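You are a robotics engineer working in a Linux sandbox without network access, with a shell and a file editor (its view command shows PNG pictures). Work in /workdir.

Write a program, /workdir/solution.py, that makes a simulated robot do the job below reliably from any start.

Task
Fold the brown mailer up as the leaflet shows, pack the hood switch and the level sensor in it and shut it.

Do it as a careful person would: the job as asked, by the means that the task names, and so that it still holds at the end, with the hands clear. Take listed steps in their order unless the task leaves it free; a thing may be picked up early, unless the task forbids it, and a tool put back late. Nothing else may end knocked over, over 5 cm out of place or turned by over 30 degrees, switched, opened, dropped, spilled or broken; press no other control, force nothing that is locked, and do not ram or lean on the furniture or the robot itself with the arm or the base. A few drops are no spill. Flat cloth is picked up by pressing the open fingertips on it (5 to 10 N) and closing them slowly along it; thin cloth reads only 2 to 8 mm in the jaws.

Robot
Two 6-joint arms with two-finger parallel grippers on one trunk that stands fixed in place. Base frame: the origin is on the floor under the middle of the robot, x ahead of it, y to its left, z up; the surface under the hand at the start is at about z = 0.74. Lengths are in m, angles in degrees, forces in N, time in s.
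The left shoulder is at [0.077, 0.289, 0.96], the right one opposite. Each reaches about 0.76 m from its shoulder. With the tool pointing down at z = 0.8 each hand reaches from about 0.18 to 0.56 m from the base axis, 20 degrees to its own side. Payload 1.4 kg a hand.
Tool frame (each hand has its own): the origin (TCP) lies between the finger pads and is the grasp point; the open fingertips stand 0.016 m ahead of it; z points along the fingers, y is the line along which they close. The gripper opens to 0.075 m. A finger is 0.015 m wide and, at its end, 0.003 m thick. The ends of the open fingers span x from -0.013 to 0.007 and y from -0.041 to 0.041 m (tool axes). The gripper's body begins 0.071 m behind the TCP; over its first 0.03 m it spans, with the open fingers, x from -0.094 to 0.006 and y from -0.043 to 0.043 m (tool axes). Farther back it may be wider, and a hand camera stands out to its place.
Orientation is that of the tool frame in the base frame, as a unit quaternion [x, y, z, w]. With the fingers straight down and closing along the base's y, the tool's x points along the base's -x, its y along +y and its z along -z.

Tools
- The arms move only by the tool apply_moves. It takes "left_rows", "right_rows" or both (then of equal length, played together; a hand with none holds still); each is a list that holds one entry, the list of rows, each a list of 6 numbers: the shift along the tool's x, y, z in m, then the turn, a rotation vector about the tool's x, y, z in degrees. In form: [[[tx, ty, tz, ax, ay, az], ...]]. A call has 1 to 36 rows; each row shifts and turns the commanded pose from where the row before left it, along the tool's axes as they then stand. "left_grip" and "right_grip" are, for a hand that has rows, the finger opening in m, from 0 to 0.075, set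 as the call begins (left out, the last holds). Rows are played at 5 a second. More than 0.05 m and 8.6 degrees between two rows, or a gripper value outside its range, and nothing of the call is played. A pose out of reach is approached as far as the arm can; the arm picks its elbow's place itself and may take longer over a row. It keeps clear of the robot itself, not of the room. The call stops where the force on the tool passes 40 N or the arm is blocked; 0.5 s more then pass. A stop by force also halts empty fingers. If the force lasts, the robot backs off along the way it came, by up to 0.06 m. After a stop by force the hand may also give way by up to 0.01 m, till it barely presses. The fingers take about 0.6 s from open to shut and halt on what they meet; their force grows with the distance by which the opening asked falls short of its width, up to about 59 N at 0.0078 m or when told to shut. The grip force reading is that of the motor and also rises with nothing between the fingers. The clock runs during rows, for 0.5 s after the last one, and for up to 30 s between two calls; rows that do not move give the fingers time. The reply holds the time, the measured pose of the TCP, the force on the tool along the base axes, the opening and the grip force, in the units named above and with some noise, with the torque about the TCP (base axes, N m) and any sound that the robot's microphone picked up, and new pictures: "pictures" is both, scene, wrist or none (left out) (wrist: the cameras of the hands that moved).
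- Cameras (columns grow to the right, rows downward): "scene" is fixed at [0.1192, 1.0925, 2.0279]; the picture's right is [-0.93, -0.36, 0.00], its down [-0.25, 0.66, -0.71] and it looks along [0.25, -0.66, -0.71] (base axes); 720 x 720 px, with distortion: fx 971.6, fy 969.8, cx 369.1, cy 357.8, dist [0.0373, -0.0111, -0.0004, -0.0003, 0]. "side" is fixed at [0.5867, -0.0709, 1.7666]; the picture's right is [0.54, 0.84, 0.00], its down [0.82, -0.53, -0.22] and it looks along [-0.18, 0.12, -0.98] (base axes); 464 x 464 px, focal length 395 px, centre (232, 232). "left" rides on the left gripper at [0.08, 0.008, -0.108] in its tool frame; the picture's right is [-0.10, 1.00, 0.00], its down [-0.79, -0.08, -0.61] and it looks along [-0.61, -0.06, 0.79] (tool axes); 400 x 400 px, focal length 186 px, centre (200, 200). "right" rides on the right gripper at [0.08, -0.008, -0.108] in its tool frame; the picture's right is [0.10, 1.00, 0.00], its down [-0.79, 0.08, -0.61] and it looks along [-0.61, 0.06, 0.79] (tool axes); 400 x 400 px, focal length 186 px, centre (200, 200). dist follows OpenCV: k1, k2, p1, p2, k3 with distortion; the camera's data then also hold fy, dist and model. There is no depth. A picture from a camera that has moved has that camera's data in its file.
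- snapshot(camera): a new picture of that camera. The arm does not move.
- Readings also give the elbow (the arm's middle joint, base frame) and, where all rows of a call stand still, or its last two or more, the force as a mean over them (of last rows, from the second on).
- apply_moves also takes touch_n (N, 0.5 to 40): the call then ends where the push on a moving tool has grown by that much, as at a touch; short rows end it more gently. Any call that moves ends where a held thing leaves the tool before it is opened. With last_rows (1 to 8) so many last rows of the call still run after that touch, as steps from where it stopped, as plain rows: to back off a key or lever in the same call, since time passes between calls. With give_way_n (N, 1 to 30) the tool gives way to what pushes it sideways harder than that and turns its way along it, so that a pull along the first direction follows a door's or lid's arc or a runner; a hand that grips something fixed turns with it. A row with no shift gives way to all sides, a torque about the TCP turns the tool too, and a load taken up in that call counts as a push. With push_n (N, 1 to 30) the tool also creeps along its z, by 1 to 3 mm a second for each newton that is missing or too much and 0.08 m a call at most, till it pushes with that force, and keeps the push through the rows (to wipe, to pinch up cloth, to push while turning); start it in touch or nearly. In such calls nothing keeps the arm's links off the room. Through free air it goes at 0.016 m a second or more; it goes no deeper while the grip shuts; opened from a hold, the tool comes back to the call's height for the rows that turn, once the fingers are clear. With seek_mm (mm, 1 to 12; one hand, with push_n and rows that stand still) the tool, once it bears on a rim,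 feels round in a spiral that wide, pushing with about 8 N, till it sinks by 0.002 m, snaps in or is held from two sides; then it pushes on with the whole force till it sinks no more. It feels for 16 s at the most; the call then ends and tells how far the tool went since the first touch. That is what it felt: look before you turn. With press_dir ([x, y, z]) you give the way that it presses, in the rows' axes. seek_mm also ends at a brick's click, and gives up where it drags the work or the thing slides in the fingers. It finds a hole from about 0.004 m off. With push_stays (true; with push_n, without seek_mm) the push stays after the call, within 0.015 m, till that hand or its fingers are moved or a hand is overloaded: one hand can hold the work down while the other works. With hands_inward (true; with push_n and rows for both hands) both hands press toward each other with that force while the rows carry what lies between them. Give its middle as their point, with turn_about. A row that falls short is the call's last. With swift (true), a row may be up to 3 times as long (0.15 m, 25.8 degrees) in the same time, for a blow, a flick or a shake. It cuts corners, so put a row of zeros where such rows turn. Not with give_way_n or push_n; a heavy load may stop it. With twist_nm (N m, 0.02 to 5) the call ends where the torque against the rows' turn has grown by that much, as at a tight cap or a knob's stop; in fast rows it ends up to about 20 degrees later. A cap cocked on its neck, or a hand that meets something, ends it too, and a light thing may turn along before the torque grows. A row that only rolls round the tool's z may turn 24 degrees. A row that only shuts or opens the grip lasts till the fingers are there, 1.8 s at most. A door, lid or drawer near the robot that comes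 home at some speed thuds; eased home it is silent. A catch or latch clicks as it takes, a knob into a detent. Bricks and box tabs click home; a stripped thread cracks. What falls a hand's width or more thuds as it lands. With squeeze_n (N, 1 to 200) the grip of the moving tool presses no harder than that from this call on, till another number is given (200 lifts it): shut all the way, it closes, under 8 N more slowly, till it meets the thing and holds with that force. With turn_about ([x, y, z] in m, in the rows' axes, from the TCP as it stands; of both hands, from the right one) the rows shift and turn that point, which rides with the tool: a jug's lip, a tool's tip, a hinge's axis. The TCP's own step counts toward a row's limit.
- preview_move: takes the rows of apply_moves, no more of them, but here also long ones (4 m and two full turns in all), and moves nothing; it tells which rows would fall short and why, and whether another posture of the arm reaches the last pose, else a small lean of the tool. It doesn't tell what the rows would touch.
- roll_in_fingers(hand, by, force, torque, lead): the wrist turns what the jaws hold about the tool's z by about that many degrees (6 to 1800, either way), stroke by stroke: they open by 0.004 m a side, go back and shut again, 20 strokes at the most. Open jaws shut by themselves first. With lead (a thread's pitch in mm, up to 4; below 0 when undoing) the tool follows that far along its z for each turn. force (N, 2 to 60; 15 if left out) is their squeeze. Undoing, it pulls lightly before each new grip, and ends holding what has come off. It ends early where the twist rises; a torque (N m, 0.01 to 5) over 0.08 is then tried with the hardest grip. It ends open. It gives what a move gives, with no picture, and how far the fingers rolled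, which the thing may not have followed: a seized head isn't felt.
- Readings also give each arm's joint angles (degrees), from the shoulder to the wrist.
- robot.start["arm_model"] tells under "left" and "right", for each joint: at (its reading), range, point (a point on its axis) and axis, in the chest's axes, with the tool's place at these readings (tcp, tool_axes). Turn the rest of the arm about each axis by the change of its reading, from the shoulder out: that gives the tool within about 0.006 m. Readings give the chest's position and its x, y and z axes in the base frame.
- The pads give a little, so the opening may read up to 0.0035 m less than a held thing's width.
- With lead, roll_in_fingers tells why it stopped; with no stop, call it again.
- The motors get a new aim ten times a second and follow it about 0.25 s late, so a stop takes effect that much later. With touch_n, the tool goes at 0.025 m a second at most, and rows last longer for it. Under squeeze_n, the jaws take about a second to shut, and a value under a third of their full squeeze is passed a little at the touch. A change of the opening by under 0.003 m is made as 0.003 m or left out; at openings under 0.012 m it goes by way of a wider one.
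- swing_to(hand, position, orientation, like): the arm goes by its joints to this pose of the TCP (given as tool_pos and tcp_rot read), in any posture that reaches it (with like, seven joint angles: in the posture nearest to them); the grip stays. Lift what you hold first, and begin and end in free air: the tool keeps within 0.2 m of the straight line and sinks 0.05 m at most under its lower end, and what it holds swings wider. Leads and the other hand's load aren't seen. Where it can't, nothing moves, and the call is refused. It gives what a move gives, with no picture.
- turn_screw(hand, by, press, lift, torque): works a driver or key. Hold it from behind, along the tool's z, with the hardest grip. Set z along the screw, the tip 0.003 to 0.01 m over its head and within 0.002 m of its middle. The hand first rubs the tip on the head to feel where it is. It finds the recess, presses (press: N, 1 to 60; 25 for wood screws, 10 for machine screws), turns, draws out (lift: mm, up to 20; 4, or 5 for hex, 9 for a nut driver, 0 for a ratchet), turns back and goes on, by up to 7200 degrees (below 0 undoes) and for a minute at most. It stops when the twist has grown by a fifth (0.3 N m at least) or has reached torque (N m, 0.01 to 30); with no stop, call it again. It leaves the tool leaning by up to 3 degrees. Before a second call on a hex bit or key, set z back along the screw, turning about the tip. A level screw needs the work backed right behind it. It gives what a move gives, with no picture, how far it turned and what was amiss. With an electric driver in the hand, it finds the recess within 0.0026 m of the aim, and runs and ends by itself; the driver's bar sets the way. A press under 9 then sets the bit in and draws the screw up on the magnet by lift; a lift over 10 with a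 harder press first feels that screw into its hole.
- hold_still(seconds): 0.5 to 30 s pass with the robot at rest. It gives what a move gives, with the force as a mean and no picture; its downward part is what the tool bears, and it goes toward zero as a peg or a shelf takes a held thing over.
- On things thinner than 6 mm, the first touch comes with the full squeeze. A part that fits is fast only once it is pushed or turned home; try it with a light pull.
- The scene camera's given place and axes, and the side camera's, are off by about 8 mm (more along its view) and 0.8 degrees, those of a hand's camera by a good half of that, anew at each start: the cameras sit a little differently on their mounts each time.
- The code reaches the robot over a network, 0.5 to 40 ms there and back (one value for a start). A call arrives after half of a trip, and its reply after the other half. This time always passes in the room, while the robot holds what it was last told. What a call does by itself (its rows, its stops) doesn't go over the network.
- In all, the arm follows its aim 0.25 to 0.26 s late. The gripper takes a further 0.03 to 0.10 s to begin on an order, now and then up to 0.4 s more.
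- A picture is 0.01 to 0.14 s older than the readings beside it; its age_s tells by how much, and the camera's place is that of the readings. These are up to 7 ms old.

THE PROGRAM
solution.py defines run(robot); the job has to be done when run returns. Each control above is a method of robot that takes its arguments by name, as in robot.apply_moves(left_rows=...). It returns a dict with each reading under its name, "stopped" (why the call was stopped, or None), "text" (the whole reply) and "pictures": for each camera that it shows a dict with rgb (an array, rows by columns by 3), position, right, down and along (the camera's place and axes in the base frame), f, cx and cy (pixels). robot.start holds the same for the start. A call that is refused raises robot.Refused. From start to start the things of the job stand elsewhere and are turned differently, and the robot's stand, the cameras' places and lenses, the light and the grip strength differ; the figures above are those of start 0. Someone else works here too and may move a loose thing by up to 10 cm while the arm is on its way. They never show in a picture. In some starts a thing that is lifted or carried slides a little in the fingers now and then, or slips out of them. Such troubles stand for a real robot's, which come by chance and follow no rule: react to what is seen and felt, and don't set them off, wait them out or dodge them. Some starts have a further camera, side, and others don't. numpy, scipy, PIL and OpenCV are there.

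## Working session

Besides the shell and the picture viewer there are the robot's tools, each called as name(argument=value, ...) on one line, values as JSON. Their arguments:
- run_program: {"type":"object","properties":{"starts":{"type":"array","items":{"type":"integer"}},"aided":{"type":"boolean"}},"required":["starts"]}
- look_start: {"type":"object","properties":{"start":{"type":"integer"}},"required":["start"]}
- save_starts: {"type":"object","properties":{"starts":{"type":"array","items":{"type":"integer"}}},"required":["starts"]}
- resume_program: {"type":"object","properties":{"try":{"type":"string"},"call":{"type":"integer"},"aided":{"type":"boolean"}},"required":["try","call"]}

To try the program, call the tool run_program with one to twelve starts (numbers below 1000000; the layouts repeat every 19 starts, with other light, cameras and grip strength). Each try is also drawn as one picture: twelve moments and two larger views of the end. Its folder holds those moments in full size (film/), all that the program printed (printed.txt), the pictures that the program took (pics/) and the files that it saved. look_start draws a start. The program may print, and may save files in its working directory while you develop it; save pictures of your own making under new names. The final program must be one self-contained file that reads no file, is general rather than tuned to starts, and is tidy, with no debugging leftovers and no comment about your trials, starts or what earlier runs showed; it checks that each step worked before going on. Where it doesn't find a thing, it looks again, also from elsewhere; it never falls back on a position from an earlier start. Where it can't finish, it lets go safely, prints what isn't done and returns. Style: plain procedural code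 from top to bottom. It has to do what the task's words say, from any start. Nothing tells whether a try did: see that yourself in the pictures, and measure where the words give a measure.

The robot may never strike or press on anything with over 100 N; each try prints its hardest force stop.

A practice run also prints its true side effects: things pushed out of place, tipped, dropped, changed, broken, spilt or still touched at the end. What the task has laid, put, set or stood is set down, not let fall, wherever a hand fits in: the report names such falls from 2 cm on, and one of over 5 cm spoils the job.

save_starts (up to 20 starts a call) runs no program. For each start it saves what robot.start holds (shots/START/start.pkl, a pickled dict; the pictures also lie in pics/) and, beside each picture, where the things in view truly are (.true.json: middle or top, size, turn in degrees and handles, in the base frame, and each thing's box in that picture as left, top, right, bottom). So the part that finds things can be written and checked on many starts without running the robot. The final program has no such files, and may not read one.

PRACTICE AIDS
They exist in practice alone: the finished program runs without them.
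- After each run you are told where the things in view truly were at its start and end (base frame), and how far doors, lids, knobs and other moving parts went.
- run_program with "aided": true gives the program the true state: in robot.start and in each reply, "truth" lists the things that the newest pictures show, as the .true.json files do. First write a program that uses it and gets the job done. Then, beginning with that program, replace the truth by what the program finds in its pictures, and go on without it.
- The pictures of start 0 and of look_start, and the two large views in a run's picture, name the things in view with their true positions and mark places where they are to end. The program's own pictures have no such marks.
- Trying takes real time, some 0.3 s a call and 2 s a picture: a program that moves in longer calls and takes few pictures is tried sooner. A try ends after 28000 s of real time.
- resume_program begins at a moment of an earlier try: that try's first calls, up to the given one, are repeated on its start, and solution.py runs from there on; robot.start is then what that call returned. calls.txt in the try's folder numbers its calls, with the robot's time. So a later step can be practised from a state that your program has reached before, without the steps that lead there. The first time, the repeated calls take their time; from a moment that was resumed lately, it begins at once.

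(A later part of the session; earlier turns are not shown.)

```bash
cd /workdir/my; cat steps.py
```

```text
from ops import *
KEEP=.61;YIELD=10
HIDE=()
def brief(): return ' '.join(t for t in angles().split(',t')[-1].split() if t.split('=')[0] not in S.__dict__.get('hide',()))
def note(*a):
    if not S.dry: print(*a,brief());return
    i=getattr(S,'seen',0);S.seen=len(S.cmds)
    m=min([shelf(T,w) for k,T,w in S.cmds[i:]]+[1])
    if m<.006: print('shelf %.0f at'%(m*1000),a[0])
def wait(t):
    if not S.dry: take(S.robot.hold_still(seconds=t))
def expect(name,a):
    if S.dry: S.A[name]=a
def lift_ear(h,side,wall,top=36,force=24,squeeze=11):
    out=Y*SIDE[side];k=np.cross(out,Z);p=PANELS[wall][1]*.073+out*.078+Z*.002;w=.057
    G=grasp(p+out*w/2,lean((-X,8)),out,-X,(.004,0,.016));tip=tf(inv(G),p)
    T=lambda a: about(p,k*np.radians(a))@G
    F=lambda a: load(T(a),-force*Z-out*5,tip,k*.1*np.clip(a/10,0,1))
    press(h,T(-2),w,force,tip,.02)
    go(**{h:F(-2),h+'_grip':.02},rest=4,squeeze_n=squeeze);note(state(h),tips(h))
    for b in np.linspace(-2,top,9)[1:].reshape(2,4):
        go(**{h:[F(a) for a in b]},turn=1.8,rest=0);note(tips(h),state(h))
    let_go(h,S.r[h+'_gripper_width']+.016,2)
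    go(**{h:[S.M@sh(Z*.015+out*.004)@T(top*.8),S.M@sh(Z*.06)@T(top/3)]},rest=0);expect(side+' '+wall+' ear',18)
def raise_wall(h,wall,top,t,squeeze=25,force=10):
    out=Y*SIDE[h];d=PANELS[wall][1];k=np.cross(d,Z);v=.1-t*1e-4;p=d*.0515+out*v+Z*.002;hinge=d*.049+out*v+Z*MID
    G=grasp(p+d*.025,lean((out,t)),X,out,(.004+t*1e-4,0,.016));tip=tf(inv(G),hinge);G=about(p,k*np.radians(-1.5))@G
    T=lambda a: about(hinge,k*np.radians(a))@G
    F=lambda a,m=1: load(T(a),-force*Z,tip,k*m*.38*min(1,a/12))
    press(h,T(0),.059,4,tip,.035);note('pressed',tips(h))
    grip(h,0.02,n=3,squeeze_n=squeeze);note(state(h),tips(h))
    go(**{h:[F(a) for a in np.linspace(0,top,9)]},turn=3,rest=0);note(tips(h),state(h))
    wait(4)
    rest=KEEP*(top-YIELD)
    go(**{h:F(rest+2,0)},turn=4)
    let_go(h,.06,2);B=local(h)
    go(**{h:S.M@B@sh(-Z*.04)},rest=0);expect(wall,rest)
def ear_grasp(h,wall,a,e,t=48,r=.020,v=.117):
    d=PANELS[wall][1];out=Y*SIDE[h];G=grasp(d*(.049+r)+out*v+Z*MID,-d-out*np.tan(np.radians(t)),Z,out)
    return panel(h+' '+wall+' ear',{wall:a,h+' '+wall+' ear':e})@G
def wall_angle(h,wall):
    n=local(h)[:3,1]*np.sign(ear_grasp(h,wall,0,0)[2,1]);return np.degrees(np.arctan2(-n@PANELS[wall][1],n[2]))%360
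def resume(robot,f):
    restore(robot,f)
    if S.dry: sync_dry()
    else: wait(.5);look()
def sync_dry():
    S.dry=False;sync();S.dry=True
def tipped(b): return about(X*.05,Y*np.radians(b))
def ear_angle(a): return np.interp(a,[88,120,145,153],[0,-12,-21,-32])
def pinch_ear(h,wall,start,tilt=0,w=.034):
    a0=S.A[wall];e0=S.A[h+' '+wall+' ear'];G=tipped(tilt)@ear_grasp(h,wall,start-tilt,e0)
    G[:3,3]=((tipped(tilt)@ear_grasp(h,wall,a0,e0))[:3,3]*(1 if tilt else .5)+G[:3,3]*(0 if tilt else .5))
    go(**{h:[S.M@sh(Z*.04)@G@sh(-Z*.07),S.M@G@sh(-Z*.045)],h+'_grip':w},step=.04,turn=8,squeeze_n=200,rest=0)
    go(**{h:S.M@G},step=.012);note('at',diff(local(h),G).round(1))
    grip(h,0,2);note(state(h),'%.1f'%wall_angle(h,wall))
def bend(h,wall,top,start,tilt=0,force=7,hold=6):
    ear=h+' '+wall+' ear';a0=S.A[wall];e0=S.A[ear];d=PANELS[wall][1];k=np.cross(d,Z)
    e=lambda a: ear_angle(a)+e0*np.interp(a,[start,max(100,start+5)],[1,0])
    b=lambda a: np.interp(a,[start,start+22],[tilt,0])
    T=lambda a: tipped(b(a))@ear_grasp(h,wall,a-b(a),e(a));hinge=d*.049+Y*SIDE[h]*.085
    F=lambda a,m: load(T(a),-Z*(force*min(1,m/.3)*(1-b(a)/45)+max(0,m-.38)*25),tf(inv(T(a)),hinge),k*m)
    m=lambda a: min(.03*(a-a0),.38)+.2*np.clip((a-134)/12,0,1)
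    for part in np.array_split(np.linspace(start,top,int((top-start)/5)+2),4):
        go(**{h:[F(a,m(a)) for a in part]},rest=0);note('%.0f %.1f'%(part[-1],wall_angle(h,wall)),state(h),diff(local(h),T(part[-1])).round(0))
    extra=0
    for i in range(3):
        wait(.5);err=top-wall_angle(h,wall);note('err %.1f'%err)
        if err<1: break
        extra+=err;go(**{h:F(top+extra,m(top))})
    wait(hold);note('held %.1f'%wall_angle(h,wall),felt(h))
    rest=KEEP*(top-YIELD)
    e=lambda a: min(-8,ear_angle(a));b=lambda a: 0
    go(**{h:[F(a,m(top)*(a-rest)/(top-rest)) for a in np.linspace(top,rest,9)[1:]]},turn=8);note('back %.1f'%wall_angle(h,wall),diff(local(h),T(rest)).round(0))
    expect(wall,rest);expect(ear,-8)
    return T(rest)
def tip_back(h,tilt):
    p=tf(panel('tuck',S.A),[.222,SIDE[h]*.035,.004]);T=lambda b: held(tf(tipped(b),p),180-SIDE[h]*30,45,SIDE[h]*25)
    go(**{h:S.M@T(-10),h+'_grip':0},step=.04,turn=8,rest=0,squeeze_n=200);go(**{h:[S.M@T(b) for b in(0,tilt/2,tilt)]},step=.01);note('tipped')
    return T
def hold(h,force=12,v=.05):
    out=Y*SIDE[h];G=grasp(-X*.0735+out*v+Z*MID,X-out*np.tan(np.radians(33)),Z,out);T=lambda a: panel('front',{'front':a})@G;a0=S.A['front']
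    go(**{h:S.M@T(a0)@sh(-Z*.06),h+'_grip':.03},step=.04,turn=8,rest=0,squeeze_n=200);go(**{h:S.M@T(a0)},step=.012)
    grip(h,0,2);S.held=T(88);bear(h,force);note('held',state(h))
def borne(force): return load(S.held,-Z*force,tf(inv(S.held),[-.049,S.held[1,3]*.6,0]))
def bear(h,force): go(**{h:borne(force)},step=.01)
def fold_ear(h,wall,top=150,hold=2.5):
    ear=h+' '+wall+' ear';s=SIDE[h];A=dict(S.A,front=88);e0=A[ear];point=PANELS[wall][1]*.077+Y*s*.117-Z*.003
    B=lambda a: panel(ear,dict(A,**{ear:a}))
    T=lambda a: held(tf(B(a),point),225*s,*((38,48*s) if wall=='back' else (5,40*s)))
    F=lambda a,m=1: (T(a),B(a)[:3,2]*m*np.clip(.28*(a-e0),0,3+.008*a))
    go(**{h:[S.M@T(e0-30)@sh(-Z*.08)],h+'_grip':0},step=.04,turn=8,rest=0,squeeze_n=200);go(**{h:S.M@T(e0-30)},step=.015,rest=0)
    for part in np.array_split(np.linspace(e0-15,top,14),3):
        go(**{h:[load(*F(a)) for a in part]},step=.008,rest=0);note('%.0f'%part[-1],(miss(h,T(part[-1]),END)*1000).round(0))
    follow(h,[F(top)],END,limit=5,rounds=3,tol=.003);wait(hold);note('held')
    go(**{h:[load(*F(a,(a-75)/(top-75))) for a in np.linspace(top,75,6)[1:]]+[S.M@T(70)@sh(-Z*.08)]},step=.02,rest=0);expect(ear,80);note('done')
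def carry(h,G,M):
    go(**{h:[sh(Z*.002)@tool(h),M@sh(Z*.002)@G,M@G]},step=.015,turn=4);S.M=M
def leave(h):
    let_go(h,.028,2);B=local(h);go(**{h:[S.M@B@sh(-Z*.04),S.M@sh(Z*.03)@B@sh(-Z*.08)]},rest=0)
def item_grasp(h,p,across,t=0):
    """Tool pose over a thing at p, closing along that direction."""
    home=unit((np.array([.06,.3*SIDE[h],0])-p)*[1,1,0]);cam=np.cross(Z,across);cam*=np.sign(cam@home)
    return grasp(p,lean((cam,t)),across,cam,(.002,0,.016))
def shift_item(h,name,to):
    t=S.truth[name];p=np.r_[t['centre'][:2],.744];across=np.r_[cs(t['yaw']+90),0];G=item_grasp(h,p,across)
    go(**{h:sh(Z*.06)@G,h+'_grip':.072},step=.045,turn=8,squeeze_n=200,rest=0);go(**{h:G},step=.015)
    grip(h,0,n=5,squeeze_n=20);note(state(h))
    H=sh(np.r_[to-p[:2],0])@G
    go(**{h:[sh(Z*.03)@G,sh(Z*.03)@H]},step=.025,rest=0);go(**{h:H},step=.01);note(state(h))
    let_go(h,.072,2);go(**{h:sh(Z*.08)@H},rest=0)
def dry(run):
    S.dry=True;S.log=[];S.cmds=[];S.seen=0
    try: run(None)
    except Stuck as e: print('STUCK',e)
    for h in HANDS:
        Q=np.array([q for k,q,T in S.log if k==h])
        if len(Q): L=S.arm[h]['lim'];print(h,'margins',np.degrees(np.minimum(Q-L[:,0],L[:,1]-Q).min(0)).round(),'shelf',round(min(shelf(T,w) for k,T,w in S.cmds if k==h)*1000))
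    last={};hc=[999];wc=[999];W=[-.044,0,-.2]
    for k,T,w in S.cmds:
        last[k]=(T,w)
        if len(last)==2:
            a,b=last['left'],last['right'];hc.append(min(hands_clear(*a,*b),hands_clear(*b,*a)));wc.append(np.linalg.norm(tf(a[0],W)-tf(b[0],W))*1000)
    print('hands %.0f (row %d/%d) wrists %.0f'%(min(hc),np.argmin(hc),len(hc),min(wc)))
def resume(robot,f,n=None):
    restore(robot,f);S.n=n or S.n
    if S.dry: sync_dry()
    else: wait(.5);look()
def ear_path(h,wall,A):
    ear=h+' '+wall+' ear';s=SIDE[h];B=lambda a: panel(ear,dict(A,**{ear:a}))
    def T(a,out=0):
        if wall=='front': return held(tf(B(a),-X*.077+Y*s*.117-Z*.003)+Y*s*out,225*s,5,40*s)
        p=tf(B(a),X*np.interp(a,[60,140],[.072,.066])+Y*s*.117-Z*.003)
        return held(p+Y*s*out,225*s,np.interp(a,[0,110],[max(A['back']-82,-2),40]),48*s)
    return B,T
def fold_ear(h,wall,top=165,hold=2):
    ear=h+' '+wall+' ear';A=dict(S.A);e0=A[ear];B,T=ear_path(h,wall,A)
    F=lambda a,m=1: load(T(a),B(a)[:3,2]*m*np.clip(.2*(a-e0),0,2.2))
    go(**{h:[S.M@sh(Z*.05)@T(e0-25,.05)],h+'_grip':0},step=.04,turn=8,rest=0,squeeze_n=200);go(**{h:[S.M@T(e0-25,.035),S.M@T(e0-25)]},step=.015,rest=0)
    for part in np.array_split(np.linspace(e0-15,top,15),3):
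        go(**{h:[F(a) for a in part]},step=.008,rest=0);note('%.0f'%part[-1],(miss(h,T(part[-1]),END)*1000).round(0))
    wait(hold);note('held')
    go(**{h:[F(a,(a-85)/(top-85)) for a in np.linspace(top,85,5)[1:]]+[S.M@T(75),S.M@T(75)@sh(-Z*.08)]},step=.02,rest=0);expect(ear,90)
def lid_grasp(h,a):
    out=Y*SIDE[h];return panel('back',{'back':a})@grasp(X*.124+out*.066+Z*MID,-X-out*np.tan(np.radians(64)),Z,out)
def hold_lid(h):
    G=lid_grasp(h,S.A['back']);out=Y*SIDE[h]
    go(**{h:[S.M@sh(out*.09+Z*.03)@G],h+'_grip':.06},step=.04,turn=8,rest=0,squeeze_n=200);go(**{h:[S.M@sh(out*.06+Z*.01)@G,S.M@G]},step=.015)
    grip(h,0,3);note('lid held',state(h))
def lid_borne(h,force,a=90): G=lid_grasp(h,a);return load(G,-Z*force-X*force/12,tf(inv(G),[.049,SIDE[h]*.035,.075]))
def side_pose(h,v,z,out,back,w):
    s=SIDE[h];R=rx(-s*out)@ry(-back)@DOWN;tip=np.array([.003,-s*w/2,.016])
    return pose(np.array([-.003,s*v,z])-R@tip,R),tip
def side_arc(a): return np.array([.0882,MID])+.095*np.array(cs(a))
def top_arc(b): return np.array([.085,.057])+.04*np.array(cs(90+b))
def under_side(h):
    G=side_pose(h,.18,.007,60,15,0)[0];out=Y*SIDE[h]
    go(**{h:[S.M@sh(out*.05+Z*.05)@G],h+'_grip':0},step=.04,turn=8,rest=0,squeeze_n=200);go(**{h:[S.M@sh(out*.04+Z*.002)@G,S.M@G]},step=.015)
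def roll_side(h):
    s=SIDE[h]
    def F(p,out,back,w,f,a): G,tip=side_pose(h,*p,out,back,w);return load(G,np.array([0,-s*cs(a)[1],cs(a)[0]])*f,tip)
    def rep(t): snap(h);note(t,tips(h),state(h))
    for part in((15,30,45),(60,75,90)):
        go(**{h:[F(side_arc(a),np.interp(a,[20,90],[60,30]),np.interp(a,[10,60],[15,38]),0,2,a) for a in part]},step=.012,rest=0);rep(part[-1])
    go(**{h:[F(top_arc(b),30-b/3,38,0,4,90+b) for b in(10,20,30)]},step=.01,rest=0);rep('b30')
    go(**{h:[F(top_arc(45),15,38,.06,4,135)],h+'_grip':.06},step=.012,rest=0);rep('b45')
    for b,w in((70,.06),(95,.06),(120,.06),(140,.04),(160,.026),(180,.01)):
        go(**{h:[F(top_arc(b)-[.008*max(0,b-120)/60,0],max(0,30-b/3),38,w,5*np.interp(b,[120,180],[1,.3]),min(90+b,180))],h+'_grip':w if b<180 else 0},step=.008,squeeze_n=30,rest=2);rep('b%d'%b)
def top_arc(b): return np.array([.085,.057])+np.interp(b,[0,60,120,180],[.034,.030,.032,.040])*np.array(cs(90+b))
def side_arc(a): return np.array([.0882,MID])+.090*np.array(cs(a))
def roll_side(h):
    s=SIDE[h]
    def F(p,out,back,w,f,a): G,tip=side_pose(h,*p,out,back,w);return load(G,np.array([0,-s*cs(a)[1],cs(a)[0]])*f,tip)
    def rep(t): snap(h);note(t,tips(h),state(h))
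    for part,w in(((15,30,45),0),((65,78,90),.052)):
        go(**{h:[F(side_arc(a),np.interp(a,[20,90],[60,30]),np.interp(a,[10,60],[15,38]),w,1,a) for a in part],h+'_grip':w},step=.012,rest=0);rep(part[-1])
    for part in((15,30,45),(60,75,90),(105,120)):
        go(**{h:[F(top_arc(b),max(0,30-b/3),38,.052,2.5,min(180,90+b)) for b in part]},step=.008,rest=0);rep('b%d'%part[-1])
    for b,w in((140,.036),(160,.024),(180,.01)):
        go(**{h:[F(top_arc(b)-[.005*max(0,b-120)/60,0],0,38,w,1.5,180)],h+'_grip':w if b<180 else 0},step=.008,squeeze_n=30,rest=2);rep('b%d'%b)
def top_arc(b): return np.array([.085,.057])+np.interp(b,[0,60,90,120,150,180],[.034,.028,.028,.033,.042,.047])*np.array(cs(90+b))
def sounds(): return [l for l in S.r['text'].split('\n') if 'sound' in l or 'click' in l or 'hear' in l]
def roll_side(h):
    s=SIDE[h]
    def F(p,out,back,w,f,a): G,tip=side_pose(h,*p,out,back,w);return load(G,np.array([0,-s*cs(a)[1],cs(a)[0]])*f,tip)
    def rep(t): snap(h);note(t,tips(h),state(h),*sounds())
    for part,w in(((15,30,45),0),((65,78,90),.052)):
        go(**{h:[F(side_arc(a),np.interp(a,[20,90],[60,30]),np.interp(a,[10,60],[15,38]),w,1,a) for a in part],h+'_grip':w},step=.012,rest=0)
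    for part in((15,30,45,60,75,90),(105,120)):
        go(**{h:[F(top_arc(b),max(0,30-b/3),38,.052,2.5,min(180,90+b)) for b in part]},step=.008,rest=0);rep('b%d'%part[-1])
    for b,w in((140,.038),(155,.028),(168,.019),(180,.01)):
        go(**{h:[F(top_arc(b)-[.005*max(0,b-120)/60,0],0,38,w,2.5,180)],h+'_grip':w if b<180 else 0},step=.008,squeeze_n=30,rest=2);rep('b%d'%b)
def side_grasp(h): return side_pose(h,.0845,.018,0,38,0)[0]
def side_borne(h,force): G=side_grasp(h);return load(G,-Z*force,tf(inv(G),[0,SIDE[h]*.06,0]))
def flap_path(h,name,A):
    s=SIDE[h];B=lambda a: panel(name,dict(A,**{name:a}))
    def T(a,out=0):
        if name=='tuck': return held(tf(B(a),[.231,s*.05,-.003])+Y*s*out,110*s,np.interp(a,[0,150],[-5,32]),52*s)
        return held(tf(B(a),[.149,s*.110,-.003])+Y*s*out,200*s,np.interp(a,[0,110],[5,58]),np.interp(a,[0,110],[52,62])*s)
    return B,T
def fold_flap(h,name,push,top=168,hold=2):
    A=dict(S.A);e0=A.get(name,0);B,T=flap_path(h,name,A)
    F=lambda a,m=1: load(T(a),B(a)[:3,2]*m*np.clip(.2*(a-e0),0,push))
    go(**{h:[S.M@sh(Z*.03)@T(e0-25,.06)],h+'_grip':0},step=.04,turn=8,rest=0,squeeze_n=200);go(**{h:[S.M@T(e0-25,.04),S.M@T(e0-25)]},step=.015,rest=0)
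    for part in np.array_split(np.linspace(e0-15,top,15),3):
        go(**{h:[F(a) for a in part]},step=.008,rest=0);snap(h);note('%.0f'%part[-1],(miss(h,T(part[-1]),END)*1000).round(0))
    wait(hold);note('held')
    go(**{h:[F(a,(a-90)/(top-90)) for a in np.linspace(top,90,5)[1:]]+[S.M@T(75),S.M@T(75)@sh(-Z*.08)]},step=.02,rest=0);expect(name,95)
def seat(h,widths=((.016,.006),(.013,.004),(.0095,.004))):
    for w,z in widths:
        G,tip=side_pose(h,.0895-w,z,0,38,w);go(**{h:load(G,-Z*5,tip),h+'_grip':w},rest=3,squeeze_n=200);snap(h);note(w,tips(h),state(h))
def shut_lid(h):
    s=SIDE[h];B=lambda a: panel('lid',dict(S.A,lid=a));T=lambda a,out=0: held(tf(B(a),[.178,s*.045,-.003])+Y*s*out,110*s,0,np.interp(a,[0,70],[50,25])*s)
    go(**{h:[S.M@sh(Z*.06)@T(-12,.06),S.M@T(-12)],h+'_grip':0},step=.03,rest=0)
    for part in((0,15,30),(40,50),(60,70),(80,90)):
        go(**{h:[load(T(a),B(a)[:3,2]*2) for a in part]},step=.008,rest=0);snap(h);note(part[-1],(miss(h,T(part[-1]),END)*1000).round(0))
    for f in(6,12): go(**{h:load(T(90),-Z*f)},rest=4);snap(h);note('press',f,(miss(h,T(90),END)*1000).round(0))
    go(**{h:[S.M@T(90),S.M@sh(Z*.1)@T(90)]},step=.012)
def leave_side(h):
    G=local(h);go(**{h:[S.M@side_pose(h,.088,.02,10,38,0)[0],S.M@side_pose(h,.088,.065,15,38,0)[0],S.M@side_pose(h,.12,.1,20,30,0)[0]]},rest=0,step=.03)
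def flatten_top(h):
    s=SIDE[h]
    def F(p,out,w,f=(0,0)): G,tip=side_pose(h,*p,out,38-out*.3,w);return load(G,np.array([0,s*f[0],f[1]]),tip)
    def rep(t): snap(h);note(t,tips(h),state(h))
    go(**{h:[F((.05,.015),0,.042),F((.05,.055),0,.042)],h+'_grip':.042},step=.012);rep('open')
    go(**{h:[F((.068,.068),25,.028)],h+'_grip':.028},step=.012)
    go(**{h:[F((.081,.066),40,.012,(-2,0))],h+'_grip':.012},step=.012);rep('over')
    for f in(8,16,24): go(**{h:F((.081,.059),40,.012,(-3,-f))},rest=5);rep(f)
    wait(4)
    go(**{h:[F((.081,.059),40,.012,(-2,0)),F((.081,.066),40,.012,(-1,0))]});rep('up')
    go(**{h:[F((.05,.06),0,.042)],h+'_grip':.042},step=.012)
    go(**{h:[F((.05,.03),0,.042)]},step=.012);rep('in')
    seat(h,((.028,.024),(.02,.016),(.016,.012),(.013,.008),(.0095,.004)))
def leave_lid(h,a=88):
    go(**{h:lid_borne(h,0,a)});let_go(h,.05);go(**{h:S.M@sh(Y*SIDE[h]*.1+Z*.03)@local(h)})
```

```bash
cd /workdir/my; cat blank.py cam.py top.py mont.py; ls ../runs | tail -70 | tr '\n' ' '
```

```text
import sys; sys.path.insert(0,'/workdir/my')
from lib import *; from cam import *
from scipy.ndimage import map_coordinates
half=[(-93,0),(-94.5,5.5),(-98.5,9.5),(-104.2,11.3),(-104.2,85),(-102.3,85),(-101,105),(-86.5,130.3),(-56,130.3),(-52.3,127),(-52.3,85),(-50.3,85),(-50.3,144.5),(-46.2,144.5),(-43.5,204),(-9,204),(-8,207),(8,207),(9,204),(43.5,204),(46.2,144.5),(50.3,144.5),(50.3,85),(52.3,85),(52.3,127),(56,130.3),(86.5,130.3),(101,105),(102.3,85),(104.2,85),(107,78),(110.5,90),(118,101.5),(130,113),(147,123.5),(176,123.5),(191.5,78.3),(199.5,78),(199.5,73),(228,72.7),(238,69.7),(245,62.5),(247.7,52),(247.7,0)]
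OUT=np.array(half+[(u,-v) for u,v in half[-2:0:-1]])/1000
def camT(p): return pose(p['position'],Rot.from_matrix(np.c_[p['right'],p['down'],p['along']]).as_matrix())
def pix(p,X):
    x=X[...,0]/X[...,2];y=X[...,1]/X[...,2]
    if p.get('dist') is not None:
        k1,k2,p1,p2,k3=p['dist']; r=x*x+y*y; s=1+k1*r+k2*r*r+k3*r**3
        x,y=x*s+2*p1*x*y+p2*(r+2*x*x), y*s+p1*(r+2*y*y)+2*p2*x*y
    return np.stack([p['f']*x+p['cx']-.5,p.get('fy',p['f'])*y+p['cy']-.5],-1)
def tf(T,P): return P@T[:3,:3].T+T[:3,3]
def loadpic(f):
    p=json.load(open(f.replace('.png','.json')));p['rgb']=cv2.imread(f)[...,::-1].copy();return p
def brown(rgb):
    f=cv2.GaussianBlur(rgb.astype(np.float32),(0,0),0.6)+6
    return np.log(f[...,0]/f[...,1])+0.5*np.log(f[...,1]/f[...,2]),f.mean(2)
def samples(poly,ds=0.004):
    P=[];N=[]
    for a,b in zip(poly,np.roll(poly,-1,0)):
        L=np.linalg.norm(b-a)
        if L<0.008 or (abs(abs(a[0])-.051)<.002 and abs(abs(b[0])-.051)<.002 and 0): continue
        for t in np.linspace(0.002,L-0.002,max(1,int(L/ds))):
            p=a+(b-a)*t/L
            if abs(abs(p[0])-.051)<.002 and abs(p[1])<.131: continue
            P.append(p);N.append([-(b-a)[1]/L,(b-a)[0]/L])
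    return np.array(P),np.array(N)
def fitflat(p,T,ranges=(25,15,8,4,3,2),th=0.0028):
    # T: blank in camera ; blank z=0 top face
    B,I=brown(p['rgb']);P,N=samples(OUT);h,w=I.shape
    for R in ranges:
        c=inv(T)[:3,3]
        z=np.where(((c[:2]-P)*N).sum(1)>0,-th,0)
        X=tf(T,np.c_[P,z]);q=pix(p,X);t=pix(p,tf(T,np.c_[P+np.c_[N[:,1],-N[:,0]]*1e-3,z]))-q;t/=np.linalg.norm(t,axis=1)[:,None]
        n=np.c_[-t[:,1],t[:,0]];n*=np.sign(((pix(p,tf(T,np.c_[P+N*1e-3,z]))-q)*n).sum(1))[:,None]
        s=np.arange(-R-2,R+2.1,0.5);Q=q[:,None]+s[None,:,None]*n[:,None]
        b=map_coordinates(B,[Q[...,1],Q[...,0]],order=1,cval=np.nan);i=map_coordinates(I,[Q[...,1],Q[...,0]],order=1,cval=np.nan)
        if R>4: g=(b[:,:-8]-b[:,8:]);g[(i[:,8:]<70)]=0;thr=0.12
        else: g=(i[:,6:-2]-i[:,2:-6])/i[:,8:]*(i[:,8:]>70);thr=0.08
        g=np.nan_to_num(g);k=g.argmax(1);ar=np.arange(len(k));ok=(g.max(1)>thr)&(X[:,2]>0.02)&(k>0)&(k<g.shape[1]-1)
        k=np.clip(k,1,g.shape[1]-2);a_,b_,c_=g[ar,k-1],g[ar,k],g[ar,k+1]
        d=s[4:-4][k]+0.25*(a_-c_)/np.minimum(a_-2*b_+c_,-1e-9)
        Jm=np.stack([((pix(p,X+e*1e-5)-q)*n).sum(1)/1e-5 for e in np.eye(3)],1);Jm=np.c_[Jm,np.cross(X-T[:3,3],Jm)]
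        x=np.zeros(6)
        for it in range(8):
            wt=ok/(1+((d-Jm@x)/(R/5))**2)
            x=np.linalg.solve((Jm.T*wt)@Jm+np.diag([1e3]*3+[1e2]*3)*R,(Jm.T*wt)@d)
        T=pose(T[:3,3]+x[:3],rv(x[3:])@T[:3,:3])
    res=(d-Jm@x)[ok]
    return T,ok.sum(),np.median(abs(res))
def Tblank(m): return pose([m['centre'][0],m['centre'][1],0.7428],rz(m['yaw']+90))
def rectify(p,T,res=0.0002,ur=(-.115,.26),vr=(-.215,.215)):
    us=np.arange(ur[1],ur[0],-res); vs=np.arange(vr[1],vr[0],-res)
    P=np.stack([us[:,None]+0*vs,0*us[:,None]+vs,0*us[:,None]*vs],-1)
    q=pix(p,tf(T,P)).astype(np.float32)
    return cv2.remap(p['rgb'],q[...,0],q[...,1],cv2.INTER_CUBIC)
def tip_px(grey,side):
    # apex of the dark finger on that side of the picture
    x0=125 if side<0 else 225;K=4
    g=cv2.resize(grey[140:215,x0:x0+55].astype(np.float32),None,fx=K,fy=K,interpolation=cv2.INTER_CUBIC)
    dark=np.percentile(g,3);bright=np.median(g[:60])
    m=(g<(dark+bright)/2).astype(np.uint8)
    n,lab,st,_=cv2.connectedComponentsWithStats(m);k=1+np.argmax(st[1:,4]*(st[1:,1]+st[1:,3]==m.shape[0]))
    ys,xs=np.nonzero(lab==k);y0=ys.min();sel=ys<y0+5*K
    return np.array([x0+(xs[sel].mean()+.5)/K-.5,140+(ys[sel].mean()+.5)/K-.5-3]),bright/max(dark,1)
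def ray(p,q): return np.array([(q[0]+.5-p['cx'])/p['f'],(q[1]+.5-p['cy'])/p['f'],1])
def tips_in_cam(p,grey,ydir,sep):
    a,b=[ray(p,tip_px(grey,s)[0]) for s in(-1,1)]
    t=np.linalg.lstsq(np.c_[-a,b],ydir*sep,rcond=None)[0]
    return (a*t[0]+b*t[1])/2,np.linalg.norm(b*t[1]-a*t[0]-ydir*sep)
import numpy as np, cv2, pickle, json, glob
def proj(p,P):
    P=np.asarray(P,float); d=P-np.asarray(p['position'])
    z=d@np.asarray(p['along']); x=d@np.asarray(p['right'])/z; y=d@np.asarray(p['down'])/z
    if 'dist' in p and p['dist'] is not None:
        k1,k2,p1,p2,k3=p['dist']; r=x*x+y*y; s=1+k1*r+k2*r*r+k3*r**3
        x,y=x*s+2*p1*x*y+p2*(r+2*x*x), y*s+p1*(r+2*y*y)+2*p2*x*y
    return np.stack([p['f']*x+p['cx'],p.get('fy',p['f'])*y+p['cy']],-1)
def truth(s):
    T={}
    for f in glob.glob(f'/workdir/shots/{s}/pics/*.true.json'):
        for t in json.load(open(f))['things']: T[t['name']]=t
    return T
def start(s): return pickle.load(open(f'/workdir/shots/{s}/start.pkl','rb'))
def rect(p,c,yaw,ur,vr,res,z=0.743):
    # u: to lid, v: left ; picture up = u, picture left = v
    a=np.radians(yaw+90); U=np.array([np.cos(a),np.sin(a),0]); V=np.array([-np.sin(a),np.cos(a),0])
    us=np.arange(ur[1],ur[0],-res); vs=np.arange(vr[1],vr[0],-res)
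    P=np.array([c[0],c[1],z])+us[:,None,None]*U+vs[None,:,None]*V
    q=proj(p,P).astype(np.float32)
    return cv2.remap(p['rgb'],q[...,0]-.5,q[...,1]-.5,cv2.INTER_CUBIC)
import sys; sys.path.insert(0,'/workdir/my')
from cam import *
ims=[]
for s in range(19):
    st=start(s);T=truth(s);res=0.003
    xs=np.arange(.9,0,-res);ys=np.arange(.55,-.55,-res)
    P=np.stack([xs[:,None]+0*ys,0*xs[:,None]+ys,.742+0*xs[:,None]*ys],-1)
    p=st['pictures']['side'];q=proj(p,P).astype(np.float32)
    im=cv2.remap(p['rgb'],q[...,0]-.5,q[...,1]-.5,cv2.INTER_CUBIC)[...,::-1].copy()
    f=lambda x,y:(int((.55-y)/res),int((.9-x)/res))
    for y in(.3,-.3): cv2.circle(im,f(.06,y),int(.49/res),(0,255,0),1)
    m=T['brown mailer'];cv2.putText(im,'%d (%.2f,%.2f) %d'%(s,*m['centre'][:2],m['yaw']+90),(3,15),0,.5,(0,255,255),2)
    ims.append(im)
ims.append(ims[0]*0)
cv2.imwrite('/workdir/my/a.png',np.vstack([np.hstack(ims[i:i+4]) for i in range(0,20,4)]))
import sys,cv2,numpy as np
def mont(files,out,cols,size):
    ims=[]
    for f in files:
        im=cv2.imread(f) if isinstance(f,str) else f
        im=cv2.resize(im,(size,size),interpolation=cv2.INTER_AREA if im.shape[0]>size else cv2.INTER_CUBIC)
        if isinstance(f,str): cv2.putText(im,f[-32:],(3,14),0,0.45,(0,255,255),1)
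        ims.append(im)
    while len(ims)%cols: ims.append(np.zeros_like(ims[0]))
    cv2.imwrite(out,np.vstack([np.hstack(ims[i:i+cols]) for i in range(0,len(ims),cols)]))
if __name__=='__main__':
    mont(sys.argv[4:],sys.argv[1],int(sys.argv[2]),int(sys.argv[3]))
002_start0 003_start13 004_start0 004_start13 004_start9 005_start0 005_start13 005_start4 006_start13 007_start13 008_start13 009_start13 010_start13 011_start13 012_start13 013_start13 014_start13 015_start13 016_start13 017_start13 018_start13 019_start13 020_start13 021_start13 022_start13 023_start13 024_start13 025_start13 026_start13 027_start13 028_start13 029_start13 030_start13 031_start13 032_start13 033_start13 034_start13 035_start13 036_start13 037_start13 038_start13 039_start13 040_start13 041_start13 042_start13 043_start13 044_start13 045_start13 046_start13 047_start13 048_start13 049_start13 050_start13 051_start13 052_start13 053_start13 054_start13 055_start13 056_start13 057_start13 058_start13 059_start13 060_start13 061_start13 
```

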